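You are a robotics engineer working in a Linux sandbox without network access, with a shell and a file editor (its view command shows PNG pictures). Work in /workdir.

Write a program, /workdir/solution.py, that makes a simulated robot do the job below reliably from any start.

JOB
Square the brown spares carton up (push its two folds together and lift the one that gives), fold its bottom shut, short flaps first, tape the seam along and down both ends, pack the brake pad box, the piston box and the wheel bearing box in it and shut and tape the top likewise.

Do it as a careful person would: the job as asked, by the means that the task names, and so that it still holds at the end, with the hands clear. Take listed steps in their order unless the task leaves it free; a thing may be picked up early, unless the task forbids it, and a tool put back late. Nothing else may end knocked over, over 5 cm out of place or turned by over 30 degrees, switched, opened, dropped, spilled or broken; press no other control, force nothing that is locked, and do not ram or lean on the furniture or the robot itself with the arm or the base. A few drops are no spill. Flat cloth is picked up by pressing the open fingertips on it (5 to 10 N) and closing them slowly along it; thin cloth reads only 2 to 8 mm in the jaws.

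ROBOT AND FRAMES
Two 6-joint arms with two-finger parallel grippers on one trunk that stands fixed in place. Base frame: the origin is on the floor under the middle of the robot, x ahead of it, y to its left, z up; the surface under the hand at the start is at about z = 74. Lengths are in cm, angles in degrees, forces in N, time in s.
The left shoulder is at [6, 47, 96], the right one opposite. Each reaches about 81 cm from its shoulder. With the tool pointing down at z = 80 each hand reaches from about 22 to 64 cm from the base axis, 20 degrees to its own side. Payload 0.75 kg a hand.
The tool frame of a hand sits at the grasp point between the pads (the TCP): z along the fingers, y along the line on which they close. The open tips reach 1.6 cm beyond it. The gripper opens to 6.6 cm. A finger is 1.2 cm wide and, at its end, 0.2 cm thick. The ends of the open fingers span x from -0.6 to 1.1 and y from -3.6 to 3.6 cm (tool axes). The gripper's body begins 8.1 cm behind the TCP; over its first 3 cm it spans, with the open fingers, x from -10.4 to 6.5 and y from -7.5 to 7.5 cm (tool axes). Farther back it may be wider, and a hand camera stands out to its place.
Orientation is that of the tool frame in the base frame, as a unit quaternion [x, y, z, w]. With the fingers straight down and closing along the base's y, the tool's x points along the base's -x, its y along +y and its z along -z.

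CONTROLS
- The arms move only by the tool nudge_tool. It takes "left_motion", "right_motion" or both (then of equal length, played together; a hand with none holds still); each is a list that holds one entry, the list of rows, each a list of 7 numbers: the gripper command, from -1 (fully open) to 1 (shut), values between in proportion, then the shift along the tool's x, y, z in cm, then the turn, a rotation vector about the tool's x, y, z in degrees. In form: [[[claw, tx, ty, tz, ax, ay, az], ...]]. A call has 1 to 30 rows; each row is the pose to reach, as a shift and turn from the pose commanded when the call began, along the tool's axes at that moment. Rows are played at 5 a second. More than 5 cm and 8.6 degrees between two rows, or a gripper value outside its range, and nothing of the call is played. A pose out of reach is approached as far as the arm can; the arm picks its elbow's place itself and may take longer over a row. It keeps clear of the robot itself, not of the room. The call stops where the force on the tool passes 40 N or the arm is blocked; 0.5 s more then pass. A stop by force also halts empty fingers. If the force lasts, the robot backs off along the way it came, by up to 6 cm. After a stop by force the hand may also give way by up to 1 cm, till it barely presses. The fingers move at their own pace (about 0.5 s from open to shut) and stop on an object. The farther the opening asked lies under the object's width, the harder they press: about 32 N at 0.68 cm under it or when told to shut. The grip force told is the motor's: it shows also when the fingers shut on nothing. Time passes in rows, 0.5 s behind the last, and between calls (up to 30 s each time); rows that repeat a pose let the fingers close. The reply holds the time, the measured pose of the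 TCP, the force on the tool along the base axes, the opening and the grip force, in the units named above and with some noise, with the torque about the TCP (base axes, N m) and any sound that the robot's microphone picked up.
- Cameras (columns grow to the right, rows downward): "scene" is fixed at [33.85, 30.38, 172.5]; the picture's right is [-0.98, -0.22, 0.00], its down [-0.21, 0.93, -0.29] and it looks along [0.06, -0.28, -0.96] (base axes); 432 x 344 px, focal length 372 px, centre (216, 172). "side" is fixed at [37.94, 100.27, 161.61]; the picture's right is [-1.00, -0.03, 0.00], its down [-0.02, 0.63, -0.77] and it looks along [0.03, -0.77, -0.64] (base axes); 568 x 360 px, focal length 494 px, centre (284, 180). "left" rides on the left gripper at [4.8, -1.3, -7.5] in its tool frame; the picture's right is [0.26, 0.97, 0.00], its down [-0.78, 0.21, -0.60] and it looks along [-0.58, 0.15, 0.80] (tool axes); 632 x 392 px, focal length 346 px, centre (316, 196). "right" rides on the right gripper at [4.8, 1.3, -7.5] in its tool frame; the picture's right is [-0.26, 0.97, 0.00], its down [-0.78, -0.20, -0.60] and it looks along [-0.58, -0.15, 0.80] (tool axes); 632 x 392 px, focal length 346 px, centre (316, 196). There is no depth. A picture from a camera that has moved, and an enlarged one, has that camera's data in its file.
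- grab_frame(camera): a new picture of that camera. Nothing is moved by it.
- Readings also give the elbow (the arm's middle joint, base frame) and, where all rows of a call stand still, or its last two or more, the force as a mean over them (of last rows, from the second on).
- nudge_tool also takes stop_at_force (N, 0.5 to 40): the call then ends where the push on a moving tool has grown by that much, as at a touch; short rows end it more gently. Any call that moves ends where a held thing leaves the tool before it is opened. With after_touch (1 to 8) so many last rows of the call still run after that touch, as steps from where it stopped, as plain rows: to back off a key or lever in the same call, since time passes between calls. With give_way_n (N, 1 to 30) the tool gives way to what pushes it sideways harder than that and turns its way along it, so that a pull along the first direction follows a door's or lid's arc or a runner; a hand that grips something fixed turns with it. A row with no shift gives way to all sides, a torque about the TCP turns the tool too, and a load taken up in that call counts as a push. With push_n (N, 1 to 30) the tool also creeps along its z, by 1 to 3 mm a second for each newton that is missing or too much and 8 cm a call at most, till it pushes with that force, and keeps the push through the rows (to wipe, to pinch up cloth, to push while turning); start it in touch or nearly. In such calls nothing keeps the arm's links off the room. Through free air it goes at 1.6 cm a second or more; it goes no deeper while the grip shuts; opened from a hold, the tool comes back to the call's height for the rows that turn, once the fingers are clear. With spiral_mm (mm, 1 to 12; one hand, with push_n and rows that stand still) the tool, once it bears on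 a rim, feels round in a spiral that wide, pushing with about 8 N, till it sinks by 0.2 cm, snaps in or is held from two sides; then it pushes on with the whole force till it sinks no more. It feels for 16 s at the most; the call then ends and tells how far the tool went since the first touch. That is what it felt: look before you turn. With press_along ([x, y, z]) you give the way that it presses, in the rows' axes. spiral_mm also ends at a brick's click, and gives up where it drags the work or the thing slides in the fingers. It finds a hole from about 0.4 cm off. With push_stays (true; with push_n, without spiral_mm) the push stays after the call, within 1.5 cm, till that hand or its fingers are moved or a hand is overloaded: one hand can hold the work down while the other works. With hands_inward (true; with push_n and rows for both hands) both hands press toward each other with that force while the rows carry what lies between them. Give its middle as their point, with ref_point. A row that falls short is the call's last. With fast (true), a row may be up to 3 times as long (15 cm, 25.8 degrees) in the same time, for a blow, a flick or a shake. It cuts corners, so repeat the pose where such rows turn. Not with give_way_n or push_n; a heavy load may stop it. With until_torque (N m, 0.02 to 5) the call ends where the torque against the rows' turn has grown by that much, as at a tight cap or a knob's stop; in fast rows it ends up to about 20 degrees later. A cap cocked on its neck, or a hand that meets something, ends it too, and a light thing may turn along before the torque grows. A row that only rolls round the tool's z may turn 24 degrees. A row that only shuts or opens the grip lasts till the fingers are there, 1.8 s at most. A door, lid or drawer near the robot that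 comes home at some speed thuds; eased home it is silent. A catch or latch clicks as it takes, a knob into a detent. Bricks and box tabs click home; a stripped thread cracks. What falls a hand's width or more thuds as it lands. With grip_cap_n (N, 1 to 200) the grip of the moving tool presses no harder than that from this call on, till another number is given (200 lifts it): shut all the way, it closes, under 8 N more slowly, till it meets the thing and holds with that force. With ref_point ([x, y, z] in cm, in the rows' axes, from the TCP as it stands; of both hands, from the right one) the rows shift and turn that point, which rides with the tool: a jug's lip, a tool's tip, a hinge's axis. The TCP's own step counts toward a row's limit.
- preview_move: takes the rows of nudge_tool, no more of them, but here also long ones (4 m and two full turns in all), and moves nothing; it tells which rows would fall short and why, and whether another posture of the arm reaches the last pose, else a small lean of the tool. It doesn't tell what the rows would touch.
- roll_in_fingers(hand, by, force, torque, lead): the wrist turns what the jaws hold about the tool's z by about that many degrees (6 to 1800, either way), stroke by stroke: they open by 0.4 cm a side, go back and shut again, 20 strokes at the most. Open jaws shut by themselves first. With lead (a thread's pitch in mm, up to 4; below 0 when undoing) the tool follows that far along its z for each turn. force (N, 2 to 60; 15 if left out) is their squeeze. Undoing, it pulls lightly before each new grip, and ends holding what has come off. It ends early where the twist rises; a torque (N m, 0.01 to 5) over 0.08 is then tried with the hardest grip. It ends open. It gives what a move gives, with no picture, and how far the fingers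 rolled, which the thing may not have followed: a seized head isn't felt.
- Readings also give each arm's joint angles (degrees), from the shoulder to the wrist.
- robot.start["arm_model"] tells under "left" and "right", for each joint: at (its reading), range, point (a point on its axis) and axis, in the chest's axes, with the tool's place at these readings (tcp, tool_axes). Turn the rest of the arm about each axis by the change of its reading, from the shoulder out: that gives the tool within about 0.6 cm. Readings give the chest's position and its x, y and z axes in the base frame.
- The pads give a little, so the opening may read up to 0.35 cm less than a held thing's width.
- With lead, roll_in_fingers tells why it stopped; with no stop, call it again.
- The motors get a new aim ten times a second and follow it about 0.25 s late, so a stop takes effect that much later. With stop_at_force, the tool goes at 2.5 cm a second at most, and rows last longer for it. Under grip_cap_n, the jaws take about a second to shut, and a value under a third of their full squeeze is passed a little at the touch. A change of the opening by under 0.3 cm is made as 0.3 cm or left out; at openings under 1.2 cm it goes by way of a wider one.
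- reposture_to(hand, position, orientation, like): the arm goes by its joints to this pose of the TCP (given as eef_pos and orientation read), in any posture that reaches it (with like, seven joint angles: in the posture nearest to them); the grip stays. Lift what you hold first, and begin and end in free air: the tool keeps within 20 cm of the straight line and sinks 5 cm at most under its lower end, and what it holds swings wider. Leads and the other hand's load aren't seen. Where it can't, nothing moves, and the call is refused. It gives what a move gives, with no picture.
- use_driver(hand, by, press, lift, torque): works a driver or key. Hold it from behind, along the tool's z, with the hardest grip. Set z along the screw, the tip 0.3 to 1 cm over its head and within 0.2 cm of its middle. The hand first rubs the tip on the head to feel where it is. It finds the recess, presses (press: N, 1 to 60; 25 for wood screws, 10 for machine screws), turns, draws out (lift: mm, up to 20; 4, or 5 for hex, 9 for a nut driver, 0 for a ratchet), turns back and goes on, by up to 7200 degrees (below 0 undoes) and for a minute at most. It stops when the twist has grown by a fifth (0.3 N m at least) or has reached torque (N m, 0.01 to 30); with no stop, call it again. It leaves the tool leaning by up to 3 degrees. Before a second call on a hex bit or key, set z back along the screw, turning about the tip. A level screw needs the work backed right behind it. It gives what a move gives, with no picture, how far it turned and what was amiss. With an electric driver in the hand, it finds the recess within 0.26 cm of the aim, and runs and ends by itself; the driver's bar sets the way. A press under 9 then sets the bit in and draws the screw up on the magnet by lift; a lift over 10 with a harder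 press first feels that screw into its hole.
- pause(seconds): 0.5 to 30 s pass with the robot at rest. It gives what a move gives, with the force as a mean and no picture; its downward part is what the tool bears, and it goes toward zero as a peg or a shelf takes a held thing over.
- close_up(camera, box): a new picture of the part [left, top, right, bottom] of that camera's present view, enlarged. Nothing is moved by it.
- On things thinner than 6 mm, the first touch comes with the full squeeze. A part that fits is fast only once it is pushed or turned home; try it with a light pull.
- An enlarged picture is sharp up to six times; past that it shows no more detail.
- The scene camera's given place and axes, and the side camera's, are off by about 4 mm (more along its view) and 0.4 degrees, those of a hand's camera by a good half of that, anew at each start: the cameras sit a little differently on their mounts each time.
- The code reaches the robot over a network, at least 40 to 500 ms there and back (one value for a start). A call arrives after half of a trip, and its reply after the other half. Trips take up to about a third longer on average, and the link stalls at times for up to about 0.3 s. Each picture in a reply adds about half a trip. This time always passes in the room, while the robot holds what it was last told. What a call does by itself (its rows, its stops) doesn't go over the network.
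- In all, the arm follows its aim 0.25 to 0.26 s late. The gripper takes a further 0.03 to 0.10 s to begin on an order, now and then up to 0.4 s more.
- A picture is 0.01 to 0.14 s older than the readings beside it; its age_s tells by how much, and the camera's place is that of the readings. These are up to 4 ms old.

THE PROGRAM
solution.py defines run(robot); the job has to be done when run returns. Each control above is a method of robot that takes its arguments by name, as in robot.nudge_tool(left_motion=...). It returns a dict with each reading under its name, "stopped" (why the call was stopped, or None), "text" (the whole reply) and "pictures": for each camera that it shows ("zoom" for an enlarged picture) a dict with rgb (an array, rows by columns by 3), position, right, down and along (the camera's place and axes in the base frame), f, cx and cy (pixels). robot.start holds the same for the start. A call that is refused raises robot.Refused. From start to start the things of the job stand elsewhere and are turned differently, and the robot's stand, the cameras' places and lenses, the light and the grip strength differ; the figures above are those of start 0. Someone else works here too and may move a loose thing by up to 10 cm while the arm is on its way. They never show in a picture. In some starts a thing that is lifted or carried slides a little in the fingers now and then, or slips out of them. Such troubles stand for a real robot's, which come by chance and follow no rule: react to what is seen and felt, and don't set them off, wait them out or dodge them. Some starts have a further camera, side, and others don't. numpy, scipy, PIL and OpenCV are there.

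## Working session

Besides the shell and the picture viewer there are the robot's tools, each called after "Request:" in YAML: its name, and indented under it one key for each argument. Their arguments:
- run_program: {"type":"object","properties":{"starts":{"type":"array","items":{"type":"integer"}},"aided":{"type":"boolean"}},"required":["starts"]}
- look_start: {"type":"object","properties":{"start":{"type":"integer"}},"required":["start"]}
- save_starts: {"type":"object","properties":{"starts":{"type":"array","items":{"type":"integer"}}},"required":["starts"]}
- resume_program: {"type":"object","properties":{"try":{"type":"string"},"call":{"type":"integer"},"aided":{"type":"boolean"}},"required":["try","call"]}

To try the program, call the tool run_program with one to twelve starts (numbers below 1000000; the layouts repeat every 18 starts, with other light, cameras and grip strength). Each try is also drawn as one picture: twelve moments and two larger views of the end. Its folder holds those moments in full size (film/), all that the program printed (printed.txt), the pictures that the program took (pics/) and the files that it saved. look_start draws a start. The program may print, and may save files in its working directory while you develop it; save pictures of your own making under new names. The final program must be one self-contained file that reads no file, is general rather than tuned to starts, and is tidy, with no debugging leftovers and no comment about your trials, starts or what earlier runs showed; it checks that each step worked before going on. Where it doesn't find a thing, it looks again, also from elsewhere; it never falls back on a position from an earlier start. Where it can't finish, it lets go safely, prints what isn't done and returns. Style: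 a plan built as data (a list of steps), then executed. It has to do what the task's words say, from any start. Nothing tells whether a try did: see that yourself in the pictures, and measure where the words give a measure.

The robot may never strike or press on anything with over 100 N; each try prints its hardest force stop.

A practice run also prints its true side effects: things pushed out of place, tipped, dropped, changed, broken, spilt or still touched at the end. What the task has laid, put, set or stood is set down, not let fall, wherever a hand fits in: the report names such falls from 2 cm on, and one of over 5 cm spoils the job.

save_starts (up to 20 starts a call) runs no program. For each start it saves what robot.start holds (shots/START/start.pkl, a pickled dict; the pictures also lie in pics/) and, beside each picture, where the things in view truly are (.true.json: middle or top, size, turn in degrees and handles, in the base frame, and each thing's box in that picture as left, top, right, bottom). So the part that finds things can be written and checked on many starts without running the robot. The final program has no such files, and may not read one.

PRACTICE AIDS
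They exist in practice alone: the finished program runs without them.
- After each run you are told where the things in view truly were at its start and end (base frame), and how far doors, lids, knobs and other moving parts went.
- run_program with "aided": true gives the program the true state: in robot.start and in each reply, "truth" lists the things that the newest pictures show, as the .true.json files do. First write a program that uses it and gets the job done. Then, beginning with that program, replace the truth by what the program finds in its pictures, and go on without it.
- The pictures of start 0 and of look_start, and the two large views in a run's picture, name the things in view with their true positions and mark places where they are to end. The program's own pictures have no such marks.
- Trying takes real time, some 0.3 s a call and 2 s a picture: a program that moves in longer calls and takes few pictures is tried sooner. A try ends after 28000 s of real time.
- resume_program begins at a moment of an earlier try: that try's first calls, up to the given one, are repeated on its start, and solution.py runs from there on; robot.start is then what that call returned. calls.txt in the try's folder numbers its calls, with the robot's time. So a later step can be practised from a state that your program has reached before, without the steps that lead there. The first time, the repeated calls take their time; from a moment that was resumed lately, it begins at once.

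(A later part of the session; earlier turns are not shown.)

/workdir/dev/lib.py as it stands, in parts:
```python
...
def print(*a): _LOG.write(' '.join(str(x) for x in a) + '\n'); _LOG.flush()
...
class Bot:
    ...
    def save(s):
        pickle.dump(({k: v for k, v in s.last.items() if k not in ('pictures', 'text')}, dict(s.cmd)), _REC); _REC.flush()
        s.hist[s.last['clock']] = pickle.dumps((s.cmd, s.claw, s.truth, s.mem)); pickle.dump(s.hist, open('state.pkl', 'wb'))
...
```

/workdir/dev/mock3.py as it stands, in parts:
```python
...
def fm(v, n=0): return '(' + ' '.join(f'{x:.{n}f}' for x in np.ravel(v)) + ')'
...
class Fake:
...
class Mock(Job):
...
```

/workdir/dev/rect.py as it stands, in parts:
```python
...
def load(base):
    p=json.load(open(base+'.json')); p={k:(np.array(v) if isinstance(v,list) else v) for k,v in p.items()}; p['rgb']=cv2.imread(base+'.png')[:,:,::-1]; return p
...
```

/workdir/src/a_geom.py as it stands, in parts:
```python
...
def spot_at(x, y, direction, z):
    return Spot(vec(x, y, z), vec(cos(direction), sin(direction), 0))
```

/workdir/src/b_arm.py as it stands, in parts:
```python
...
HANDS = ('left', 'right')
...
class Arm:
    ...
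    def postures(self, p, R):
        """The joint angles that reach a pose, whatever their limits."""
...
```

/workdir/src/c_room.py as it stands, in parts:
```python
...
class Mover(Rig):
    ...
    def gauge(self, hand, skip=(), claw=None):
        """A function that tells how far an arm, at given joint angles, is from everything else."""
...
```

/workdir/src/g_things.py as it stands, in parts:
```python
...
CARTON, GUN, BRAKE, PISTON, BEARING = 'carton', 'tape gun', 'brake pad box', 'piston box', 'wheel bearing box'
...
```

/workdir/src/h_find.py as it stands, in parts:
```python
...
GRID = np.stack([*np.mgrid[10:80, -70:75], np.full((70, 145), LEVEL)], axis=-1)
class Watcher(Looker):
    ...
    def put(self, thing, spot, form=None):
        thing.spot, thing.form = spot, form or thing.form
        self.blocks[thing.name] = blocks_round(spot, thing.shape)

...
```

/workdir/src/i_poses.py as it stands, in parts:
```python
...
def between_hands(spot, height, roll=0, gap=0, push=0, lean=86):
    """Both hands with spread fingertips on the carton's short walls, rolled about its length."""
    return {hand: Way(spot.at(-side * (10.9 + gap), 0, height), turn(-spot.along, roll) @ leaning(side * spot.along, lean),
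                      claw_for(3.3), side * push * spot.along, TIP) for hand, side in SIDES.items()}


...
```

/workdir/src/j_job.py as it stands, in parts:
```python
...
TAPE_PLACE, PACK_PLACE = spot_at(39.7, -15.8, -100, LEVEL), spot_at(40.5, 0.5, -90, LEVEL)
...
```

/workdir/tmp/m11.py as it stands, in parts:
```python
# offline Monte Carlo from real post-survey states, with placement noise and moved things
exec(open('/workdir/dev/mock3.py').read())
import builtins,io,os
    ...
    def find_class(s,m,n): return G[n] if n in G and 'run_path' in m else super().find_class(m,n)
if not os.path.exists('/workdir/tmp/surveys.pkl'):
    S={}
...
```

View /workdir/tmp/a.png

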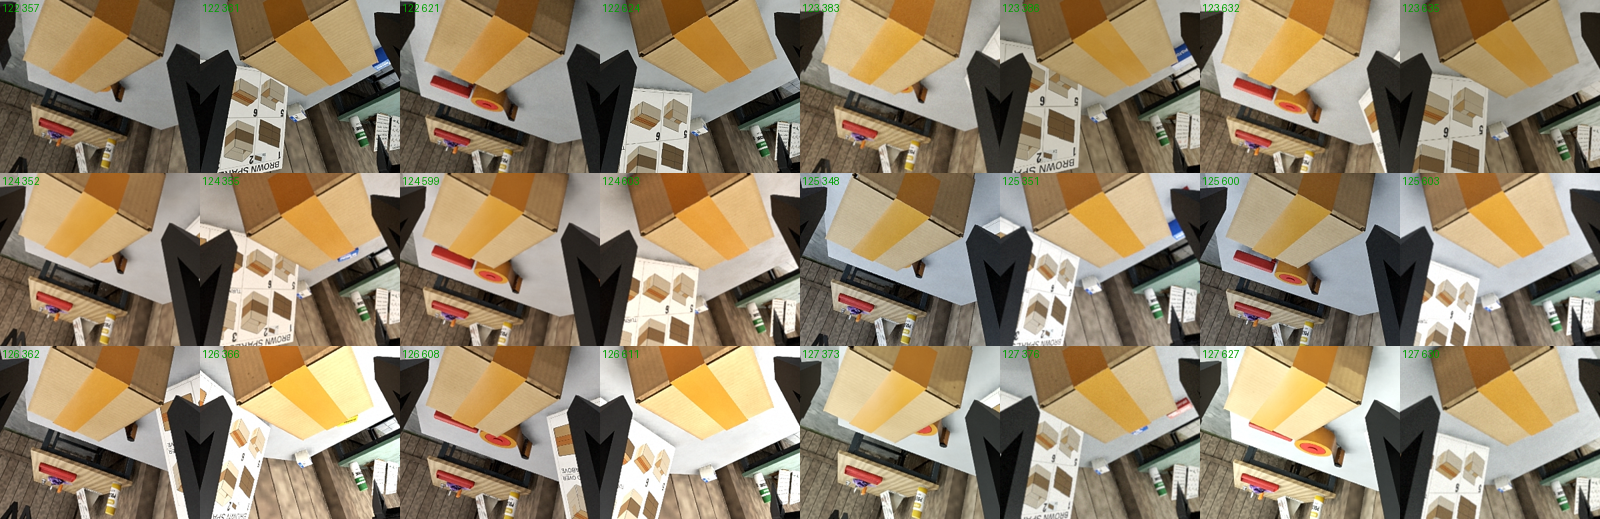

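Request:
run_program:
  starts: [128,129,130,131,132,133]

```text
start 128: the program ran to its end; ended at 1391 s after 559 calls; force stops 0; side effects: none; picture: runs/153_start128/film.png
truly, at the start (base frame, cm): brown spares carton middle [33.1, -6.6, 74.2], turned -85.0 degrees; brake pad box middle [51.9, 9.3, 75.5], turned -140.0 degrees; brown spares carton inside top [28.6, -6.9, 81.8], turned -85.0 degrees; piston box middle [36.2, 22.0, 76.6], turned -92.0 degrees; wheel bearing box middle [57.3, 26.5, 75.4], turned -11.0 degrees; brown spares carton left wall middle [32.8, -3.6, 74.8], turned to 2.0 degrees (shut 90.0, open 0.0); brown spares carton back wall middle [34.4, -21.5, 75.1], turned to 178.0 degrees (shut 90.0, open 0.0); brown spares carton left bottom flap middle [24.4, -4.3, 74.8], turned to 0.0 degrees (shut 90.0, open 0.0); brown spares carton front bottom flap middle [24.2, -7.3, 74.2], turned to 0.0 degrees (shut 90.0, open 0.0); brown spares carton left top flap middle [41.3, -2.8, 74.8], turned to 0.0 degrees (shut 90.0, open 0.0); brown spares carton front top flap middle [41.9, -5.8, 74.2], turned to 0.0 degrees (shut 90.0, open 0.0); brown spares carton back bottom flap middle [25.6, -22.3, 75.1], turned to 0.0 degrees (shut 90.0, open 0.0); brown spares carton back top flap middle [43.3, -20.7, 75.1], turned to 0.0 degrees (shut 90.0, open 0.0); brown spares carton right wall middle [34.7, -24.5, 74.4], turned to 2.0 degrees (shut 90.0, open 0.0); brown spares carton right bottom flap middle [26.2, -25.2, 74.4], turned to -0.0 degrees (shut 90.0, open 0.0); brown spares carton right top flap middle [43.1, -23.7, 74.4], turned to -0.0 degrees (shut 90.0, open 0.0)
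truly, at the end (base frame, cm): brown spares carton middle [46.2, -17.2, 79.2], turned -100.0 degrees; brake pad box middle [40.6, -12.5, 76.2], turned -153.0 degrees; brown spares carton inside top [38.7, -15.8, 74.8], turned -100.0 degrees; piston box middle [39.8, -20.8, 77.3], turned 127.0 degrees; brown spares carton right top flap middle [37.4, -22.5, 83.9], turned to 90.0 degrees (shut 90.0, open 0.0); brown spares carton back top flap middle [34.8, -15.1, 84.3], turned to 90.2 degrees (shut 90.0, open 0.0); brown spares carton right wall middle [36.7, -26.3, 79.2], turned to 90.0 degrees (shut 90.0, open 0.0); brown spares carton front top flap middle [42.5, -16.5, 84.3], turned to 90.3 degrees (shut 90.0, open 0.0); brown spares carton back wall middle [31.1, -14.4, 79.2], turned to 90.0 degrees (shut 90.0, open 0.0); brown spares carton left top flap middle [39.9, -9.0, 83.9], turned to 90.0 degrees (shut 90.0, open 0.0); brown spares carton back bottom flap middle [34.8, -15.1, 74.2], turned to 90.0 degrees (shut 90.0, open 0.0); brown spares carton front bottom flap middle [42.5, -16.5, 74.2], turned to 90.0 degrees (shut 90.0, open 0.0); red tape gun middle [43.2, -48.3, 76.9], turned -1.0 degrees; brown spares carton left wall middle [40.5, -5.3, 79.2], turned to 90.0 degrees (shut 90.0, open 0.0); brown spares carton left bottom flap middle [39.9, -9.0, 74.5], turned to 89.7 degrees (shut 90.0, open 0.0)
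truly, parts that move: brown spares carton left wall turns from 90 (shut) to 0 (open) degrees: 2 at the start, 2 to 135 on the way, 90 at the end; brown spares carton back wall turns from 90 (shut) to 0 (open) degrees: 178 at the start, 45 to 178 on the way, 90 at the end; brown spares carton left bottom flap turns from 90 (shut) to 0 (open) degrees: 0 at the start, 0 to 115 on the way, 89.7 at the end; brown spares carton front bottom flap turns from 90 (shut) to 0 (open) degrees: 0 at the start, 0 to 90.3 on the way, 90 at the end; brown spares carton left top flap turns from 90 (shut) to 0 (open) degrees: 0 at the start, 0 to 115.2 on the way, 90 at the end; brown spares carton front top flap turns from 90 (shut) to 0 (open) degrees: 0 at the start, -4.8 to 90.4 on the way, 90.3 at the end; brown spares carton back bottom flap turns from 90 (shut) to 0 (open) degrees: 0 at the start, 0 to 90.3 on the way, 90 at the end; brown spares carton back top flap turns from 90 (shut) to 0 (open) degrees: 0 at the start, -0.8 to 90.3 on the way, 90.2 at the end
The job is done.

start 129: the program ran to its end; ended at 1376 s after 586 calls; force stops 0; side effects: none; picture: runs/153_start129/film.png
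truly, at the start (base frame, cm): brown spares carton middle [39.0, -11.1, 74.2], turned -85.0 degrees; brake pad box middle [31.1, 6.3, 75.5], turned -100.0 degrees; brown spares carton inside top [34.6, -11.5, 81.8], turned -85.0 degrees; piston box middle [51.5, 17.2, 76.6], turned 5.0 degrees; wheel bearing box middle [51.8, 4.7, 75.4], turned -7.0 degrees; brown spares carton left bottom flap middle [30.3, -8.8, 74.8], turned to 0.0 degrees (shut 90.0, open 0.0); brown spares carton front bottom flap middle [30.2, -11.9, 74.2], turned to 0.0 degrees (shut 90.0, open 0.0); brown spares carton left wall middle [38.8, -8.1, 74.8], turned to 2.0 degrees (shut 90.0, open 0.0); brown spares carton back bottom flap middle [31.5, -26.8, 75.1], turned to 0.0 degrees (shut 90.0, open 0.0); brown spares carton back wall middle [40.4, -26.0, 75.1], turned to 178.0 degrees (shut 90.0, open 0.0); brown spares carton right bottom flap middle [32.2, -29.8, 74.4], turned to -0.0 degrees (shut 90.0, open 0.0); brown spares carton left top flap middle [47.2, -7.3, 74.8], turned to 0.0 degrees (shut 90.0, open 0.0); brown spares carton right wall middle [40.7, -29.0, 74.4], turned to 2.0 degrees (shut 90.0, open 0.0); brown spares carton front top flap middle [47.9, -10.3, 74.2], turned to 0.0 degrees (shut 90.0, open 0.0); brown spares carton back top flap middle [49.2, -25.2, 75.1], turned to 0.0 degrees (shut 90.0, open 0.0)
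truly, at the end (base frame, cm): brown spares carton middle [47.2, -17.4, 79.2], turned -100.0 degrees; brake pad box middle [41.6, -12.8, 76.2], turned -151.0 degrees; brown spares carton inside top [39.6, -16.1, 74.8], turned -100.0 degrees; piston box middle [40.7, -21.3, 77.3], turned -52.0 degrees; wheel bearing box middle [41.7, -12.8, 79.1], turned 27.0 degrees; brown spares carton right top flap middle [38.5, -22.8, 83.9], turned to 90.0 degrees (shut 90.0, open 0.0); brown spares carton back top flap middle [35.8, -15.4, 84.3], turned to 90.2 degrees (shut 90.0, open 0.0); brown spares carton right wall middle [37.8, -26.6, 79.2], turned to 90.0 degrees (shut 90.0, open 0.0); brown spares carton front top flap middle [43.4, -16.7, 84.3], turned to 90.3 degrees (shut 90.0, open 0.0); brown spares carton back wall middle [32.0, -14.8, 79.2], turned to 90.0 degrees (shut 90.0, open 0.0); brown spares carton left top flap middle [40.8, -9.3, 83.9], turned to 90.0 degrees (shut 90.0, open 0.0); brown spares carton back bottom flap middle [35.8, -15.4, 74.2], turned to 90.0 degrees (shut 90.0, open 0.0); brown spares carton front bottom flap middle [43.4, -16.7, 74.2], turned to 90.0 degrees (shut 90.0, open 0.0); brown spares carton left wall middle [41.4, -5.5, 79.2], turned to 90.0 degrees (shut 90.0, open 0.0); brown spares carton left bottom flap middle [40.8, -9.3, 74.5], turned to 89.7 degrees (shut 90.0, open 0.0); red tape gun middle [48.4, -58.7, 76.9], turned -2.0 degrees
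truly, parts that move: brown spares carton left bottom flap turns from 90 (shut) to 0 (open) degrees: 0 at the start, 0 to 115.1 on the way, 89.7 at the end; brown spares carton front bottom flap turns from 90 (shut) to 0 (open) degrees: 0 at the start, 0 to 90.3 on the way, 90 at the end; brown spares carton left wall turns from 90 (shut) to 0 (open) degrees: 2 at the start, 2 to 135 on the way, 90 at the end; brown spares carton back bottom flap turns from 90 (shut) to 0 (open) degrees: 0 at the start, 0 to 90.4 on the way, 90 at the end; brown spares carton back wall turns from 90 (shut) to 0 (open) degrees: 178 at the start, 45 to 178 on the way, 90 at the end; brown spares carton right bottom flap turns from 90 (shut) to 0 (open) degrees: -0 at the start, -0 to 114.8 on the way, 89.7 at the end; brown spares carton left top flap turns from 90 (shut) to 0 (open) degrees: 0 at the start, 0 to 114.1 on the way, 90 at the end; brown spares carton right wall turns from 90 (shut) to 0 (open) degrees: 2 at the start, 2 to 135 on the way, 90 at the end
The job is done.

start 130: the program ran to its end; ended at 1238 s after 551 calls; force stops 0; side effects: none; picture: runs/153_start130/film.png
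truly, at the start (base frame, cm): brown spares carton middle [40.5, -6.9, 74.2], turned -85.0 degrees; brake pad box middle [35.1, 12.4, 75.5], turned 23.0 degrees; brown spares carton inside top [36.0, -7.3, 81.8], turned -85.0 degrees; piston box middle [50.8, 12.8, 76.6], turned 3.0 degrees; wheel bearing box middle [61.9, 7.5, 75.4], turned 135.0 degrees; brown spares carton front bottom flap middle [31.6, -7.6, 74.2], turned to 0.0 degrees (shut 90.0, open 0.0); brown spares carton left bottom flap middle [31.7, -4.6, 74.8], turned to 0.0 degrees (shut 90.0, open 0.0); brown spares carton back bottom flap middle [32.9, -22.6, 75.1], turned to 0.0 degrees (shut 90.0, open 0.0); brown spares carton left wall middle [40.2, -3.9, 74.8], turned to 2.0 degrees (shut 90.0, open 0.0); brown spares carton back wall middle [41.7, -21.8, 75.1], turned to 178.0 degrees (shut 90.0, open 0.0); brown spares carton left top flap middle [48.7, -3.2, 74.8], turned to 0.0 degrees (shut 90.0, open 0.0); brown spares carton front top flap middle [49.3, -6.1, 74.2], turned to 0.0 degrees (shut 90.0, open 0.0); brown spares carton back top flap middle [50.6, -21.1, 75.1], turned to 0.0 degrees (shut 90.0, open 0.0)
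truly, at the end (base frame, cm): brown spares carton middle [46.9, -16.8, 79.2], turned -100.0 degrees; brake pad box middle [41.3, -11.8, 76.2], turned 26.0 degrees; brown spares carton inside top [39.3, -15.4, 74.8], turned -100.0 degrees; piston box middle [40.5, -20.3, 77.3], turned -53.0 degrees; wheel bearing box middle [41.9, -11.7, 79.1], turned -152.0 degrees; brown spares carton right top flap middle [38.1, -22.2, 83.9], turned to 90.0 degrees (shut 90.0, open 0.0); brown spares carton back top flap middle [35.5, -14.8, 84.3], turned to 90.3 degrees (shut 90.0, open 0.0); brown spares carton right wall middle [37.4, -26.0, 79.2], turned to 89.7 degrees (shut 90.0, open 0.0); brown spares carton front top flap middle [43.1, -16.1, 84.3], turned to 90.3 degrees (shut 90.0, open 0.0); brown spares carton back wall middle [31.7, -14.1, 79.2], turned to 90.3 degrees (shut 90.0, open 0.0); brown spares carton left top flap middle [40.5, -8.7, 83.9], turned to 90.0 degrees (shut 90.0, open 0.0); brown spares carton back bottom flap middle [35.5, -14.8, 74.2], turned to 90.0 degrees (shut 90.0, open 0.0); brown spares carton front bottom flap middle [43.1, -16.1, 74.2], turned to 90.0 degrees (shut 90.0, open 0.0); brown spares carton left wall middle [41.2, -4.9, 79.2], turned to 89.7 degrees (shut 90.0, open 0.0); brown spares carton left bottom flap middle [40.5, -8.7, 74.5], turned to 89.7 degrees (shut 90.0, open 0.0); red tape gun middle [49.2, -58.6, 76.9], turned -2.0 degrees
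truly, parts that move: brown spares carton front bottom flap turns from 90 (shut) to 0 (open) degrees: 0 at the start, 0 to 90.3 on the way, 90 at the end; brown spares carton left bottom flap turns from 90 (shut) to 0 (open) degrees: 0 at the start, 0 to 114.5 on the way, 89.7 at the end; brown spares carton back bottom flap turns from 90 (shut) to 0 (open) degrees: 0 at the start, 0 to 90.4 on the way, 90 at the end; brown spares carton left wall turns from 90 (shut) to 0 (open) degrees: 2 at the start, 2 to 134.2 on the way, 89.7 at the end; brown spares carton back wall turns from 90 (shut) to 0 (open) degrees: 178 at the start, 45.8 to 178 on the way, 90.3 at the end; brown spares carton left top flap turns from 90 (shut) to 0 (open) degrees: 0 at the start, 0 to 113.3 on the way, 90 at the end; brown spares carton front top flap turns from 90 (shut) to 0 (open) degrees: 0 at the start, -1.4 to 90.3 on the way, 90.3 at the end; brown spares carton back top flap turns from 90 (shut) to 0 (open) degrees: 0 at the start, -1.3 to 90.3 on the way, 90.3 at the end
The job is done.

start 131: the program ran to its end; ended at 1553 s after 747 calls; force stops 0; side effects: none; picture: runs/153_start131/film.png
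truly, at the start (base frame, cm): brown spares carton middle [38.3, -10.8, 74.2], turned -77.0 degrees; brake pad box middle [32.5, 8.5, 75.5], turned 80.0 degrees; brown spares carton inside top [34.0, -11.9, 81.8], turned -77.0 degrees; piston box middle [42.3, 27.4, 76.6], turned 59.0 degrees; wheel bearing box middle [55.1, 9.7, 75.4], turned -143.0 degrees; brown spares carton back wall middle [41.8, -25.4, 75.1], turned to 178.0 degrees (shut 90.0, open 0.0); brown spares carton back bottom flap middle [33.1, -27.5, 75.1], turned to 0.0 degrees (shut 90.0, open 0.0); brown spares carton front bottom flap middle [29.7, -12.9, 74.2], turned to 0.0 degrees (shut 90.0, open 0.0); brown spares carton left wall middle [37.7, -7.9, 74.8], turned to 2.0 degrees (shut 90.0, open 0.0); brown spares carton left bottom flap middle [29.4, -9.8, 74.8], turned to 0.0 degrees (shut 90.0, open 0.0); brown spares carton back top flap middle [50.4, -23.4, 75.1], turned to 0.0 degrees (shut 90.0, open 0.0); brown spares carton front top flap middle [47.0, -8.8, 74.2], turned to 0.0 degrees (shut 90.0, open 0.0); brown spares carton left top flap middle [45.9, -6.0, 74.8], turned to 0.0 degrees (shut 90.0, open 0.0); red tape gun middle [49.4, -48.4, 76.9], turned 0.0 degrees; leaflet middle [77.0, -18.4, 87.3], turned -99.0 degrees
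truly, at the end (base frame, cm): brown spares carton middle [46.9, -17.3, 79.2], turned -100.0 degrees; brake pad box middle [41.4, -12.4, 76.2], turned 28.0 degrees; brown spares carton inside top [39.4, -15.9, 74.8], turned -100.0 degrees; piston box middle [41.0, -21.2, 77.3], turned -53.0 degrees; wheel bearing box middle [41.8, -12.5, 79.1], turned -154.0 degrees; brown spares carton right top flap middle [38.2, -22.7, 83.9], turned to 90.0 degrees (shut 90.0, open 0.0); brown spares carton back top flap middle [35.6, -15.2, 84.3], turned to 90.2 degrees (shut 90.0, open 0.0); brown spares carton right wall middle [37.5, -26.4, 79.2], turned to 90.0 degrees (shut 90.0, open 0.0); brown spares carton front top flap middle [43.2, -16.6, 84.3], turned to 90.3 degrees (shut 90.0, open 0.0); brown spares carton back wall middle [31.8, -14.5, 79.2], turned to 90.0 degrees (shut 90.0, open 0.0); brown spares carton left top flap middle [40.6, -9.1, 83.9], turned to 90.0 degrees (shut 90.0, open 0.0); brown spares carton back bottom flap middle [35.6, -15.2, 74.2], turned to 90.0 degrees (shut 90.0, open 0.0); brown spares carton front bottom flap middle [43.2, -16.6, 74.2], turned to 90.0 degrees (shut 90.0, open 0.0); brown spares carton left wall middle [41.3, -5.4, 79.2], turned to 90.0 degrees (shut 90.0, open 0.0); brown spares carton left bottom flap middle [40.6, -9.1, 74.5], turned to 89.7 degrees (shut 90.0, open 0.0); red tape gun middle [48.6, -48.7, 76.9], turned -1.0 degrees
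truly, parts that move: brown spares carton back wall turns from 90 (shut) to 0 (open) degrees: 178 at the start, 45 to 178 on the way, 90 at the end; brown spares carton back bottom flap turns from 90 (shut) to 0 (open) degrees: 0 at the start, 0 to 90.4 on the way, 90 at the end; brown spares carton front bottom flap turns from 90 (shut) to 0 (open) degrees: 0 at the start, 0 to 90.3 on the way, 90 at the end; brown spares carton left wall turns from 90 (shut) to 0 (open) degrees: 2 at the start, 2 to 135 on the way, 90 at the end; brown spares carton left bottom flap turns from 90 (shut) to 0 (open) degrees: 0 at the start, 0 to 114.8 on the way, 89.7 at the end; brown spares carton back top flap turns from 90 (shut) to 0 (open) degrees: 0 at the start, -1.1 to 90.3 on the way, 90.2 at the end; brown spares carton front top flap turns from 90 (shut) to 0 (open) degrees: 0 at the start, -1.1 to 90.3 on the way, 90.3 at the end; brown spares carton left top flap turns from 90 (shut) to 0 (open) degrees: 0 at the start, 0 to 112.8 on the way, 90 at the end
Trouble at "pack the wheel bearing box": the wheel bearing box cannot be taken as the carton needs
Trouble at "pack the wheel bearing box": the wheel bearing box cannot be taken as the carton needs
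Trouble at "pack the wheel bearing box": the wheel bearing box cannot be taken as the carton needs
Trouble at "pack the wheel bearing box": the wheel bearing box cannot be taken as the carton needs
Trouble at "pack the wheel bearing box": the wheel bearing box cannot be taken as the carton needs
Trouble at "pack the wheel bearing box": the wheel bearing box cannot be taken as the carton needs
The job is done.

start 132: the program ran to its end; ended at 1833 s after 814 calls; force stops 0; side effects: none; picture: runs/153_start132/film.png
truly, at the start (base frame, cm): brown spares carton middle [38.6, -24.8, 74.2], turned -87.0 degrees; brake pad box middle [33.4, 3.3, 75.5], turned 171.0 degrees; brown spares carton inside top [34.1, -25.0, 81.8], turned -87.0 degrees; piston box middle [45.3, 0.6, 76.6], turned -82.0 degrees; wheel bearing box middle [54.9, -2.2, 75.4], turned -18.0 degrees; brown spares carton back bottom flap middle [30.4, -40.2, 75.1], turned to 0.0 degrees (shut 90.0, open 0.0); brown spares carton back wall middle [39.3, -39.8, 75.1], turned to 178.0 degrees (shut 90.0, open 0.0); brown spares carton right bottom flap middle [30.9, -43.2, 74.4], turned to -0.0 degrees (shut 90.0, open 0.0); brown spares carton right wall middle [39.4, -42.8, 74.4], turned to 2.0 degrees (shut 90.0, open 0.0); brown spares carton back top flap middle [48.1, -39.3, 75.1], turned to 0.0 degrees (shut 90.0, open 0.0); brown spares carton front bottom flap middle [29.7, -25.2, 74.2], turned to 0.0 degrees (shut 90.0, open 0.0); brown spares carton right top flap middle [47.9, -42.4, 74.4], turned to -0.0 degrees (shut 90.0, open 0.0); brown spares carton left bottom flap middle [29.9, -22.2, 74.8], turned to 0.0 degrees (shut 90.0, open 0.0); brown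 spares carton left wall middle [38.4, -21.8, 74.8], turned to 2.0 degrees (shut 90.0, open 0.0); brown spares carton front top flap middle [47.4, -24.4, 74.2], turned to 0.0 degrees (shut 90.0, open 0.0); brown spares carton left top flap middle [46.9, -21.4, 74.8], turned to 0.0 degrees (shut 90.0, open 0.0)
truly, at the end (base frame, cm): brown spares carton middle [51.3, 0.4, 79.2], turned -90.0 degrees; brake pad box middle [44.9, 4.4, 76.2], turned -144.0 degrees; brown spares carton inside top [43.6, 0.4, 74.8], turned -90.0 degrees; piston box middle [69.5, 4.1, 76.6], turned -30.0 degrees; wheel bearing box middle [62.3, 20.0, 75.4], turned 0.0 degrees; brown spares carton left top flap middle [43.6, 11.1, 87.7], turned to 0.3 degrees (shut 90.0, open 0.0); brown spares carton right top flap middle [43.6, -10.2, 87.7], turned to 0.8 degrees (shut 90.0, open 0.0); brown spares carton left wall middle [43.6, 11.1, 79.2], turned to 89.9 degrees (shut 90.0, open 0.0); brown spares carton back top flap middle [36.0, 0.5, 88.1], turned to 1.2 degrees (shut 90.0, open 0.0); brown spares carton right wall middle [43.5, -10.2, 79.2], turned to 89.9 degrees (shut 90.0, open 0.0); brown spares carton front top flap middle [51.3, 0.4, 88.1], turned to -0.9 degrees (shut 90.0, open 0.0); brown spares carton back wall middle [35.9, 0.5, 79.3], turned to 90.1 degrees (shut 90.0, open 0.0); brown spares carton left bottom flap middle [43.6, 7.3, 74.6], turned to 89.7 degrees (shut 90.0, open 0.0); brown spares carton back bottom flap middle [39.7, 0.5, 74.2], turned to 89.9 degrees (shut 90.0, open 0.0); brown spares carton front bottom flap middle [47.4, 0.4, 74.2], turned to 89.9 degrees (shut 90.0, open 0.0)
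truly, parts that move: brown spares carton back bottom flap turns from 90 (shut) to 0 (open) degrees: 0 at the start, 0 to 90.4 on the way, 89.9 at the end; brown spares carton back wall turns from 90 (shut) to 0 (open) degrees: 178 at the start, 45.7 to 178 on the way, 90.1 at the end; brown spares carton right bottom flap turns from 90 (shut) to 0 (open) degrees: -0 at the start, -0 to 111.1 on the way, 89.7 at the end; brown spares carton right wall turns from 90 (shut) to 0 (open) degrees: 2 at the start, 2 to 134.3 on the way, 89.9 at the end; brown spares carton back top flap turns from 90 (shut) to 0 (open) degrees: 0 at the start, -1.8 to 3.6 on the way, 1.2 at the end; brown spares carton front bottom flap turns from 90 (shut) to 0 (open) degrees: 0 at the start, 0 to 90.3 on the way, 89.9 at the end; brown spares carton right top flap turns from 90 (shut) to 0 (open) degrees: -0 at the start, -0 to 0.8 on the way, 0.8 at the end; brown spares carton left bottom flap turns from 90 (shut) to 0 (open) degrees: 0 at the start, 0 to 114 on the way, 89.7 at the end
Trouble at "pack the piston box": the fingers have not closed on the piston box
Trouble at "pack the piston box": the piston box cannot be taken as the carton needs
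Trouble at "pack the piston box": the piston box cannot be taken as the carton needs
Trouble at "pack the piston box": the piston box cannot be taken as the carton needs
Trouble at "pack the piston box": the carton could not be brought to its place
Trouble at "pack the piston box": the carton could not be brought to its place
Trouble at "pack the piston box": the carton could not be brought to its place
Trouble at "pack the piston box": the carton could not be brought to its place
Not done: pack the piston box; pack the wheel bearing box; fold its top shut; tape its top; take the hands away

start 133: the program ran to its end; ended at 1212 s after 552 calls; force stops 0; side effects: none; picture: runs/153_start133/film.png
truly, at the start (base frame, cm): brown spares carton middle [47.7, -10.1, 74.2], turned -103.0 degrees; brake pad box middle [37.7, 9.3, 75.5], turned 137.0 degrees; brown spares carton inside top [43.4, -9.1, 81.8], turned -103.0 degrees; piston box middle [56.2, 9.7, 76.6], turned -161.0 degrees; wheel bearing box middle [59.7, 22.7, 75.4], turned -140.0 degrees; brown spares carton left bottom flap middle [40.2, -5.3, 74.8], turned to 0.0 degrees (shut 90.0, open 0.0); brown spares carton front bottom flap middle [39.1, -8.1, 74.2], turned to 0.0 degrees (shut 90.0, open 0.0); brown spares carton back bottom flap middle [35.7, -22.7, 75.1], turned to 0.0 degrees (shut 90.0, open 0.0); brown spares carton right bottom flap middle [35.4, -25.7, 74.4], turned to -0.0 degrees (shut 90.0, open 0.0); brown spares carton left wall middle [48.4, -7.2, 74.8], turned to 2.0 degrees (shut 90.0, open 0.0); brown spares carton back wall middle [44.4, -24.7, 75.1], turned to 178.0 degrees (shut 90.0, open 0.0); brown spares carton right wall middle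 [43.7, -27.7, 74.4], turned to 2.0 degrees (shut 90.0, open 0.0); brown spares carton left top flap middle [56.7, -9.1, 74.8], turned to 0.0 degrees (shut 90.0, open 0.0); brown spares carton back top flap middle [53.0, -26.7, 75.1], turned to 0.0 degrees (shut 90.0, open 0.0); brown spares carton front top flap middle [56.4, -12.1, 74.2], turned to 0.0 degrees (shut 90.0, open 0.0); brown spares carton right top flap middle [52.0, -29.6, 74.4], turned to -0.0 degrees (shut 90.0, open 0.0)
truly, at the end (base frame, cm): brown spares carton middle [46.9, -17.3, 79.2], turned -100.0 degrees; brake pad box middle [41.3, -12.3, 76.2], turned -155.0 degrees; brown spares carton inside top [39.3, -15.9, 74.8], turned -100.0 degrees; piston box middle [40.6, -21.1, 77.3], turned 127.0 degrees; wheel bearing box middle [41.7, -12.3, 79.1], turned -154.0 degrees; brown spares carton right top flap middle [38.1, -22.6, 83.9], turned to 90.0 degrees (shut 90.0, open 0.0); brown spares carton back top flap middle [35.5, -15.1, 84.3], turned to 90.2 degrees (shut 90.0, open 0.0); brown spares carton right wall middle [37.4, -26.4, 79.2], turned to 89.9 degrees (shut 90.0, open 0.0); brown spares carton front top flap middle [43.1, -16.6, 84.3], turned to 90.3 degrees (shut 90.0, open 0.0); brown spares carton back wall middle [31.8, -14.5, 79.2], turned to 90.1 degrees (shut 90.0, open 0.0); brown spares carton left top flap middle [40.6, -9.1, 83.9], turned to 90.0 degrees (shut 90.0, open 0.0); brown spares carton right bottom flap middle [38.1, -22.6, 74.5], turned to 89.7 degrees (shut 90.0, open 0.0); brown spares carton back bottom flap middle [35.5, -15.1, 74.2], turned to 90.0 degrees (shut 90.0, open 0.0); brown spares carton front bottom flap middle [43.1, -16.6, 74.2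], turned to 90.0 degrees (shut 90.0, open 0.0); brown spares carton left wall middle [41.2, -5.3, 79.2], turned to 89.9 degrees (shut 90.0, open 0.0); brown spares carton left bottom flap middle [40.6, -9.1, 74.5], turned to 89.7 degrees (shut 90.0, open 0.0)
truly, parts that move: brown spares carton left bottom flap turns from 90 (shut) to 0 (open) degrees: 0 at the start, 0 to 114.8 on the way, 89.7 at the end; brown spares carton front bottom flap turns from 90 (shut) to 0 (open) degrees: 0 at the start, 0 to 90.3 on the way, 90 at the end; brown spares carton back bottom flap turns from 90 (shut) to 0 (open) degrees: 0 at the start, 0 to 90.4 on the way, 90 at the end; brown spares carton right bottom flap turns from 90 (shut) to 0 (open) degrees: -0 at the start, -0 to 115 on the way, 89.7 at the end; brown spares carton left wall turns from 90 (shut) to 0 (open) degrees: 2 at the start, 2 to 135 on the way, 89.9 at the end; brown spares carton back wall turns from 90 (shut) to 0 (open) degrees: 178 at the start, 45 to 178 on the way, 90.1 at the end; brown spares carton right wall turns from 90 (shut) to 0 (open) degrees: 2 at the start, 2 to 135 on the way, 89.9 at the end; brown spares carton left top flap turns from 90 (shut) to 0 (open) degrees: 0 at the start, 0 to 110.5 on the way, 90 at the end
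The job is done.
```

```bash
cd /workdir; python3 - <<'E'
import glob,json,os
for k,lo,hi in (('132',400,520),('131',440,520)):
    R=f'/workdir/runs/153_start{k}'
    P=sorted((int(os.path.basename(f).split('_')[0]),f) for f in glob.glob(R+'/pics/*.json'))
    print(k,' | '.join(f"{n}{os.path.basename(f).split('_')[1][0]} "+' '.join('%.0f'%v for v in json.load(open(f))['position']) for n,f in P if lo<n<hi))
E
ls runs/153_start132/film runs/153_start131/film; cat dev/sheet.py
```

```text
132 403r 28 -16 122 | 406l 45 22 115 | 410l 53 14 90 | 419l 28 18 122 | 422r 28 -16 122 | 425l 27 18 122 | 428r 28 -16 122 | 431l 45 22 115 | 435l 40 25 80 | 436r 37 -24 81 | 443l 27 8 120 | 448r 28 -26 124 | 453l 41 9 81 | 454r 32 -39 81 | 461l 28 17 122 | 464r 28 -16 122 | 470l 28 17 122 | 473r 28 -16 122 | 476l 28 17 122 | 479r 28 -16 122 | 482l 47 19 112 | 485l 39 25 81 | 486r 38 -24 80 | 493l 27 8 120 | 497r 28 -26 124 | 504l 42 9 81 | 505r 33 -39 81 | 512l 28 17 122 | 515r 28 -16 122
131 443l 51 16 86 | 449l 45 22 115 | 454l 28 17 121 | 457r 32 -11 123 | 460l 28 17 121 | 463r 32 -11 123 | 466l 46 22 115 | 469l 49 17 88 | 474l 51 16 86 | 480l 45 22 115 | 485l 28 17 121 | 488r 32 -11 123 | 491l 28 17 121 | 494r 32 -11 123 | 497l 46 22 115 | 499l 49 17 88 | 504l 51 16 86 | 511l 45 22 115 | 516l 28 17 121 | 519r 32 -11 123
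runs/153_start131/film:
00_0s.png
01_40s.png
02_97s.png
03_145s.png
04_240s.png
05_342s.png
06_545s.png
07_752s.png
08_927s.png
09_1086s.png
10_1341s.png
11_1553s.png

runs/153_start132/film:
00_0s.png
01_56s.png
02_113s.png
03_164s.png
04_264s.png
05_412s.png
06_635s.png
07_837s.png
08_1041s.png
09_1224s.png
10_1514s.png
11_1833s.png
import sys,glob
from PIL import Image, ImageDraw
def sheet(fs,cols,out,scale=1.0):
    ims=[Image.open(f).convert('RGB') for f in fs]
    w=int(max(i.size[0] for i in ims)*scale); h=int(max(i.size[1] for i in ims)*scale)
    S=Image.new('RGB',(w*cols,h*((len(ims)+cols-1)//cols)))
    for i,(f,im) in enumerate(zip(fs,ims)):
        im=im.resize((int(im.size[0]*scale),int(im.size[1]*scale)),Image.LANCZOS)
        ImageDraw.Draw(im).text((3,3),f.split('/')[-1][:-4],fill=(0,255,0))
        S.paste(im,((i%cols)*w,(i//cols)*h))
    S.save(out)
if __name__=='__main__':
    cols=int(sys.argv[1]); scale=float(sys.argv[2]); sheet(sys.argv[3:],cols,'/workdir/tmp/a.png',scale)
```

```bash
cd /workdir && A=runs/153_start132; B=runs/153_start131; python3 dev/sheet.py 4 0.6 $A/pics/406_left.png $A/pics/410_left.png $A/pics/431_left.png $A/film/09_1224s.png $B/pics/466_left.png $B/pics/469_left.png $B/pics/474_left.png $B/pics/480_left.png; sed -n 370,392p $A/calls.txt | tr '\n' ';'
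```

```text
370 842.8 s nudge_tool;371 843.0 s grab_frame;372 844.2 s nudge_tool;373 845.0 s nudge_tool;374 845.2 s grab_frame;375 846.1 s nudge_tool;376 847.0 s nudge_tool;377 847.1 s grab_frame;378 849.1 s nudge_tool;379 849.9 s nudge_tool;380 850.1 s grab_frame;381 856.6 s nudge_tool;382 862.9 s nudge_tool;383 863.7 s nudge_tool;384 863.9 s grab_frame;385 864.1 s grab_frame;386 867.2 s nudge_tool;387 870.4 s nudge_tool;388 871.5 s nudge_tool;389 873.3 s nudge_tool;390 878.7 s nudge_tool;391 879.5 s nudge_tool;392 879.7 s grab_frame;
```

View /workdir/tmp/a.png

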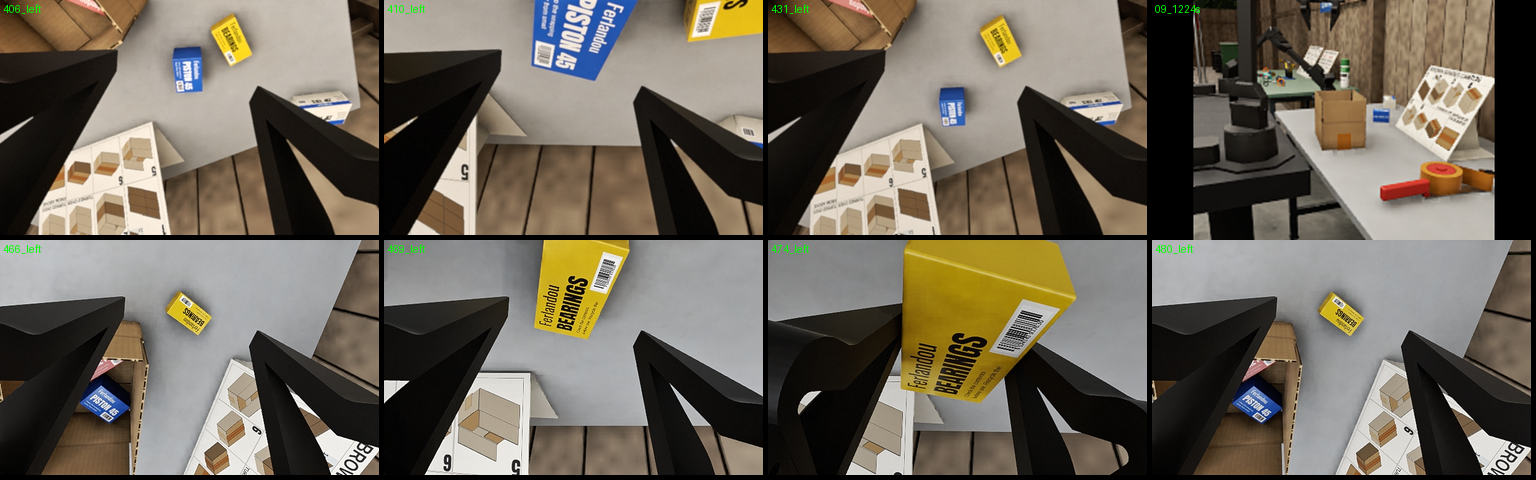

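```bash
cd /workdir && python3 - <<'E'
import glob,json,os
R='/workdir/runs/153_start132'
P=sorted((int(os.path.basename(f).split('_')[0]),f) for f in glob.glob(R+'/pics/*.json'))
print(' | '.join(f"{n}{os.path.basename(f).split('_')[1][0]} "+' '.join('%.1f'%v for v in j['position'][:2]) for n,f in P if n>430 and (j:=json.load(open(f)))['position'][2]<85))
E
A=runs/153_start132; ls $A/pics | sort -n | grep png | tail -8 | tr '\n' ' '
```

```text
435l 39.9 25.1 | 436r 37.0 -23.5 | 453l 41.2 8.8 | 454r 32.2 -39.1 | 485l 39.5 25.0 | 486r 38.0 -23.8 | 504l 42.0 8.7 | 505r 32.8 -39.3 | 537l 39.9 25.0 | 538r 38.9 -23.7 | 556l 42.8 8.7 | 557r 33.7 -39.3 | 581l 40.9 25.0 | 582r 39.6 -23.7 | 607l 41.0 25.0 | 608r 39.6 -23.7 | 627l 43.8 8.3 | 628r 34.3 -39.5 | 642l 42.0 25.0 | 643r 40.6 -23.8 | 658l 42.1 24.9 | 659r 40.4 -23.8 | 672l 41.9 25.2 | 673r 40.6 -23.7 | 690l 42.0 25.0 | 691r 40.5 -23.5 | 705l 42.0 25.1 | 706r 40.6 -23.6 | 721l 42.0 25.1 | 722r 40.7 -23.7 | 736l 42.0 25.1 | 737r 40.6 -23.7 | 753l 42.1 25.1 | 754r 40.6 -23.6 | 768l 42.1 25.1 | 769r 40.5 -23.7 | 784l 42.2 25.1 | 785r 40.8 -23.7 | 801l 41.9 25.1 | 802r 40.9 -23.6 | 819l 42.1 25.0 | 820r 40.8 -23.7 | 834l 42.1 25.1 | 835r 40.7 -23.7 | 850l 42.3 25.1 | 851r 40.6 -23.6 | 868l 42.3 25.2 | 869r 40.8 -23.6
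842_left.png 845_right.png 850_left.png 851_right.png 859_left.png 862_right.png 868_left.png 869_right.png 
```

```bash
cd /workdir
cat > tmp/t.py <<'E'
exec(open('/workdir/dev/mock3.py').read())
from PIL import Image,ImageDraw
S=pickle.load(open('/workdir/tmp/surveys.pkl','rb')); L={k%18:S[k] for k in sorted(S)}
ims=[]
for k in range(18):
    d=L[k]; im=np.uint8(d['bare'][:,50:])*200; im=np.dstack([im]*3); r=np.hypot(GRID[:,50:,0]-6,GRID[:,50:,1]-47); im[np.abs(r-55)<.5]=(255,0,0)
    im=Image.fromarray(im[::-1,::-1]).resize((190,140),0); ImageDraw.Draw(im).text((2,125),str(k),fill=(0,255,0)); ims.append(np.array(im))
Image.fromarray(np.vstack([np.hstack(ims[i:i+6]) for i in (0,6,12)])).save('/workdir/tmp/a.png')
b=Mock(Fake(0)); del b.blocks['unknown']; del b.blocks['leaflet']
for g in sorted({tuple(np.round(d['things'][GUN][0][:2]/5)*5) for d in L.values()}):
    b.put(b.gun,spot_at(*g,0,74)); o=[]
    for h,roll,lean in ((8.9,0,86),(9.5,0,86),(8.9,-90,86),(8.4,0,83)):
        c=[]
        for sp in (TAPE_PLACE,spot_at(42.5,-16.5,-100,74),spot_at(37.5,-16.5,-100,74)):
            w=between_hands(sp,h,roll,3.5,0,lean)['right']; a=b.arms['right']; q=max(a.postures(w.p-w.R@w.at,w.R),key=a.room); c.append(b.gauge('right',HANDS,w.claw)(q))
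        o.append(fm(c,1))
    print(fm(g),*o)
E
python3 tmp/t.py
```

```text
(35 -65) (3.3 3.3 3.3) (3.9 3.9 3.9) (1.0 1.0 0.7) (3.3 3.3 3.3)
(35 -55) (3.3 3.0 3.0) (3.8 3.6 3.6) (1.0 1.0 0.7) (3.3 3.3 3.3)
(35 -50) (2.7 1.7 2.7) (3.3 1.7 3.3) (0.7 0.7 0.7) (3.1 1.7 3.1)
(35 -45) (2.2 1.5 1.5) (2.3 1.5 1.6) (1.0 0.5 0.7) (2.0 1.3 1.3)
(40 -65) (3.3 3.3 3.3) (3.9 3.9 3.9) (1.0 1.0 0.7) (3.3 3.3 3.3)
(40 -60) (3.3 3.3 3.3) (3.9 3.9 3.9) (1.0 1.0 0.7) (3.3 3.3 3.3)
(40 -50) (2.7 2.7 3.0) (3.3 3.3 3.6) (1.0 0.7 0.7) (3.3 3.1 3.3)
(40 -45) (2.2 1.5 1.5) (2.3 1.6 1.6) (1.0 0.9 0.7) (2.0 1.3 1.3)
(45 -60) (3.3 3.3 3.3) (3.9 3.9 3.9) (1.0 1.0 0.7) (3.3 3.3 3.3)
(45 -50) (3.3 3.0 3.3) (3.9 3.6 3.9) (1.0 1.0 0.7) (3.3 3.3 3.3)
(45 -45) (2.7 1.5 3.3) (2.8 1.6 3.7) (1.0 1.0 0.7) (2.5 1.3 3.3)
```

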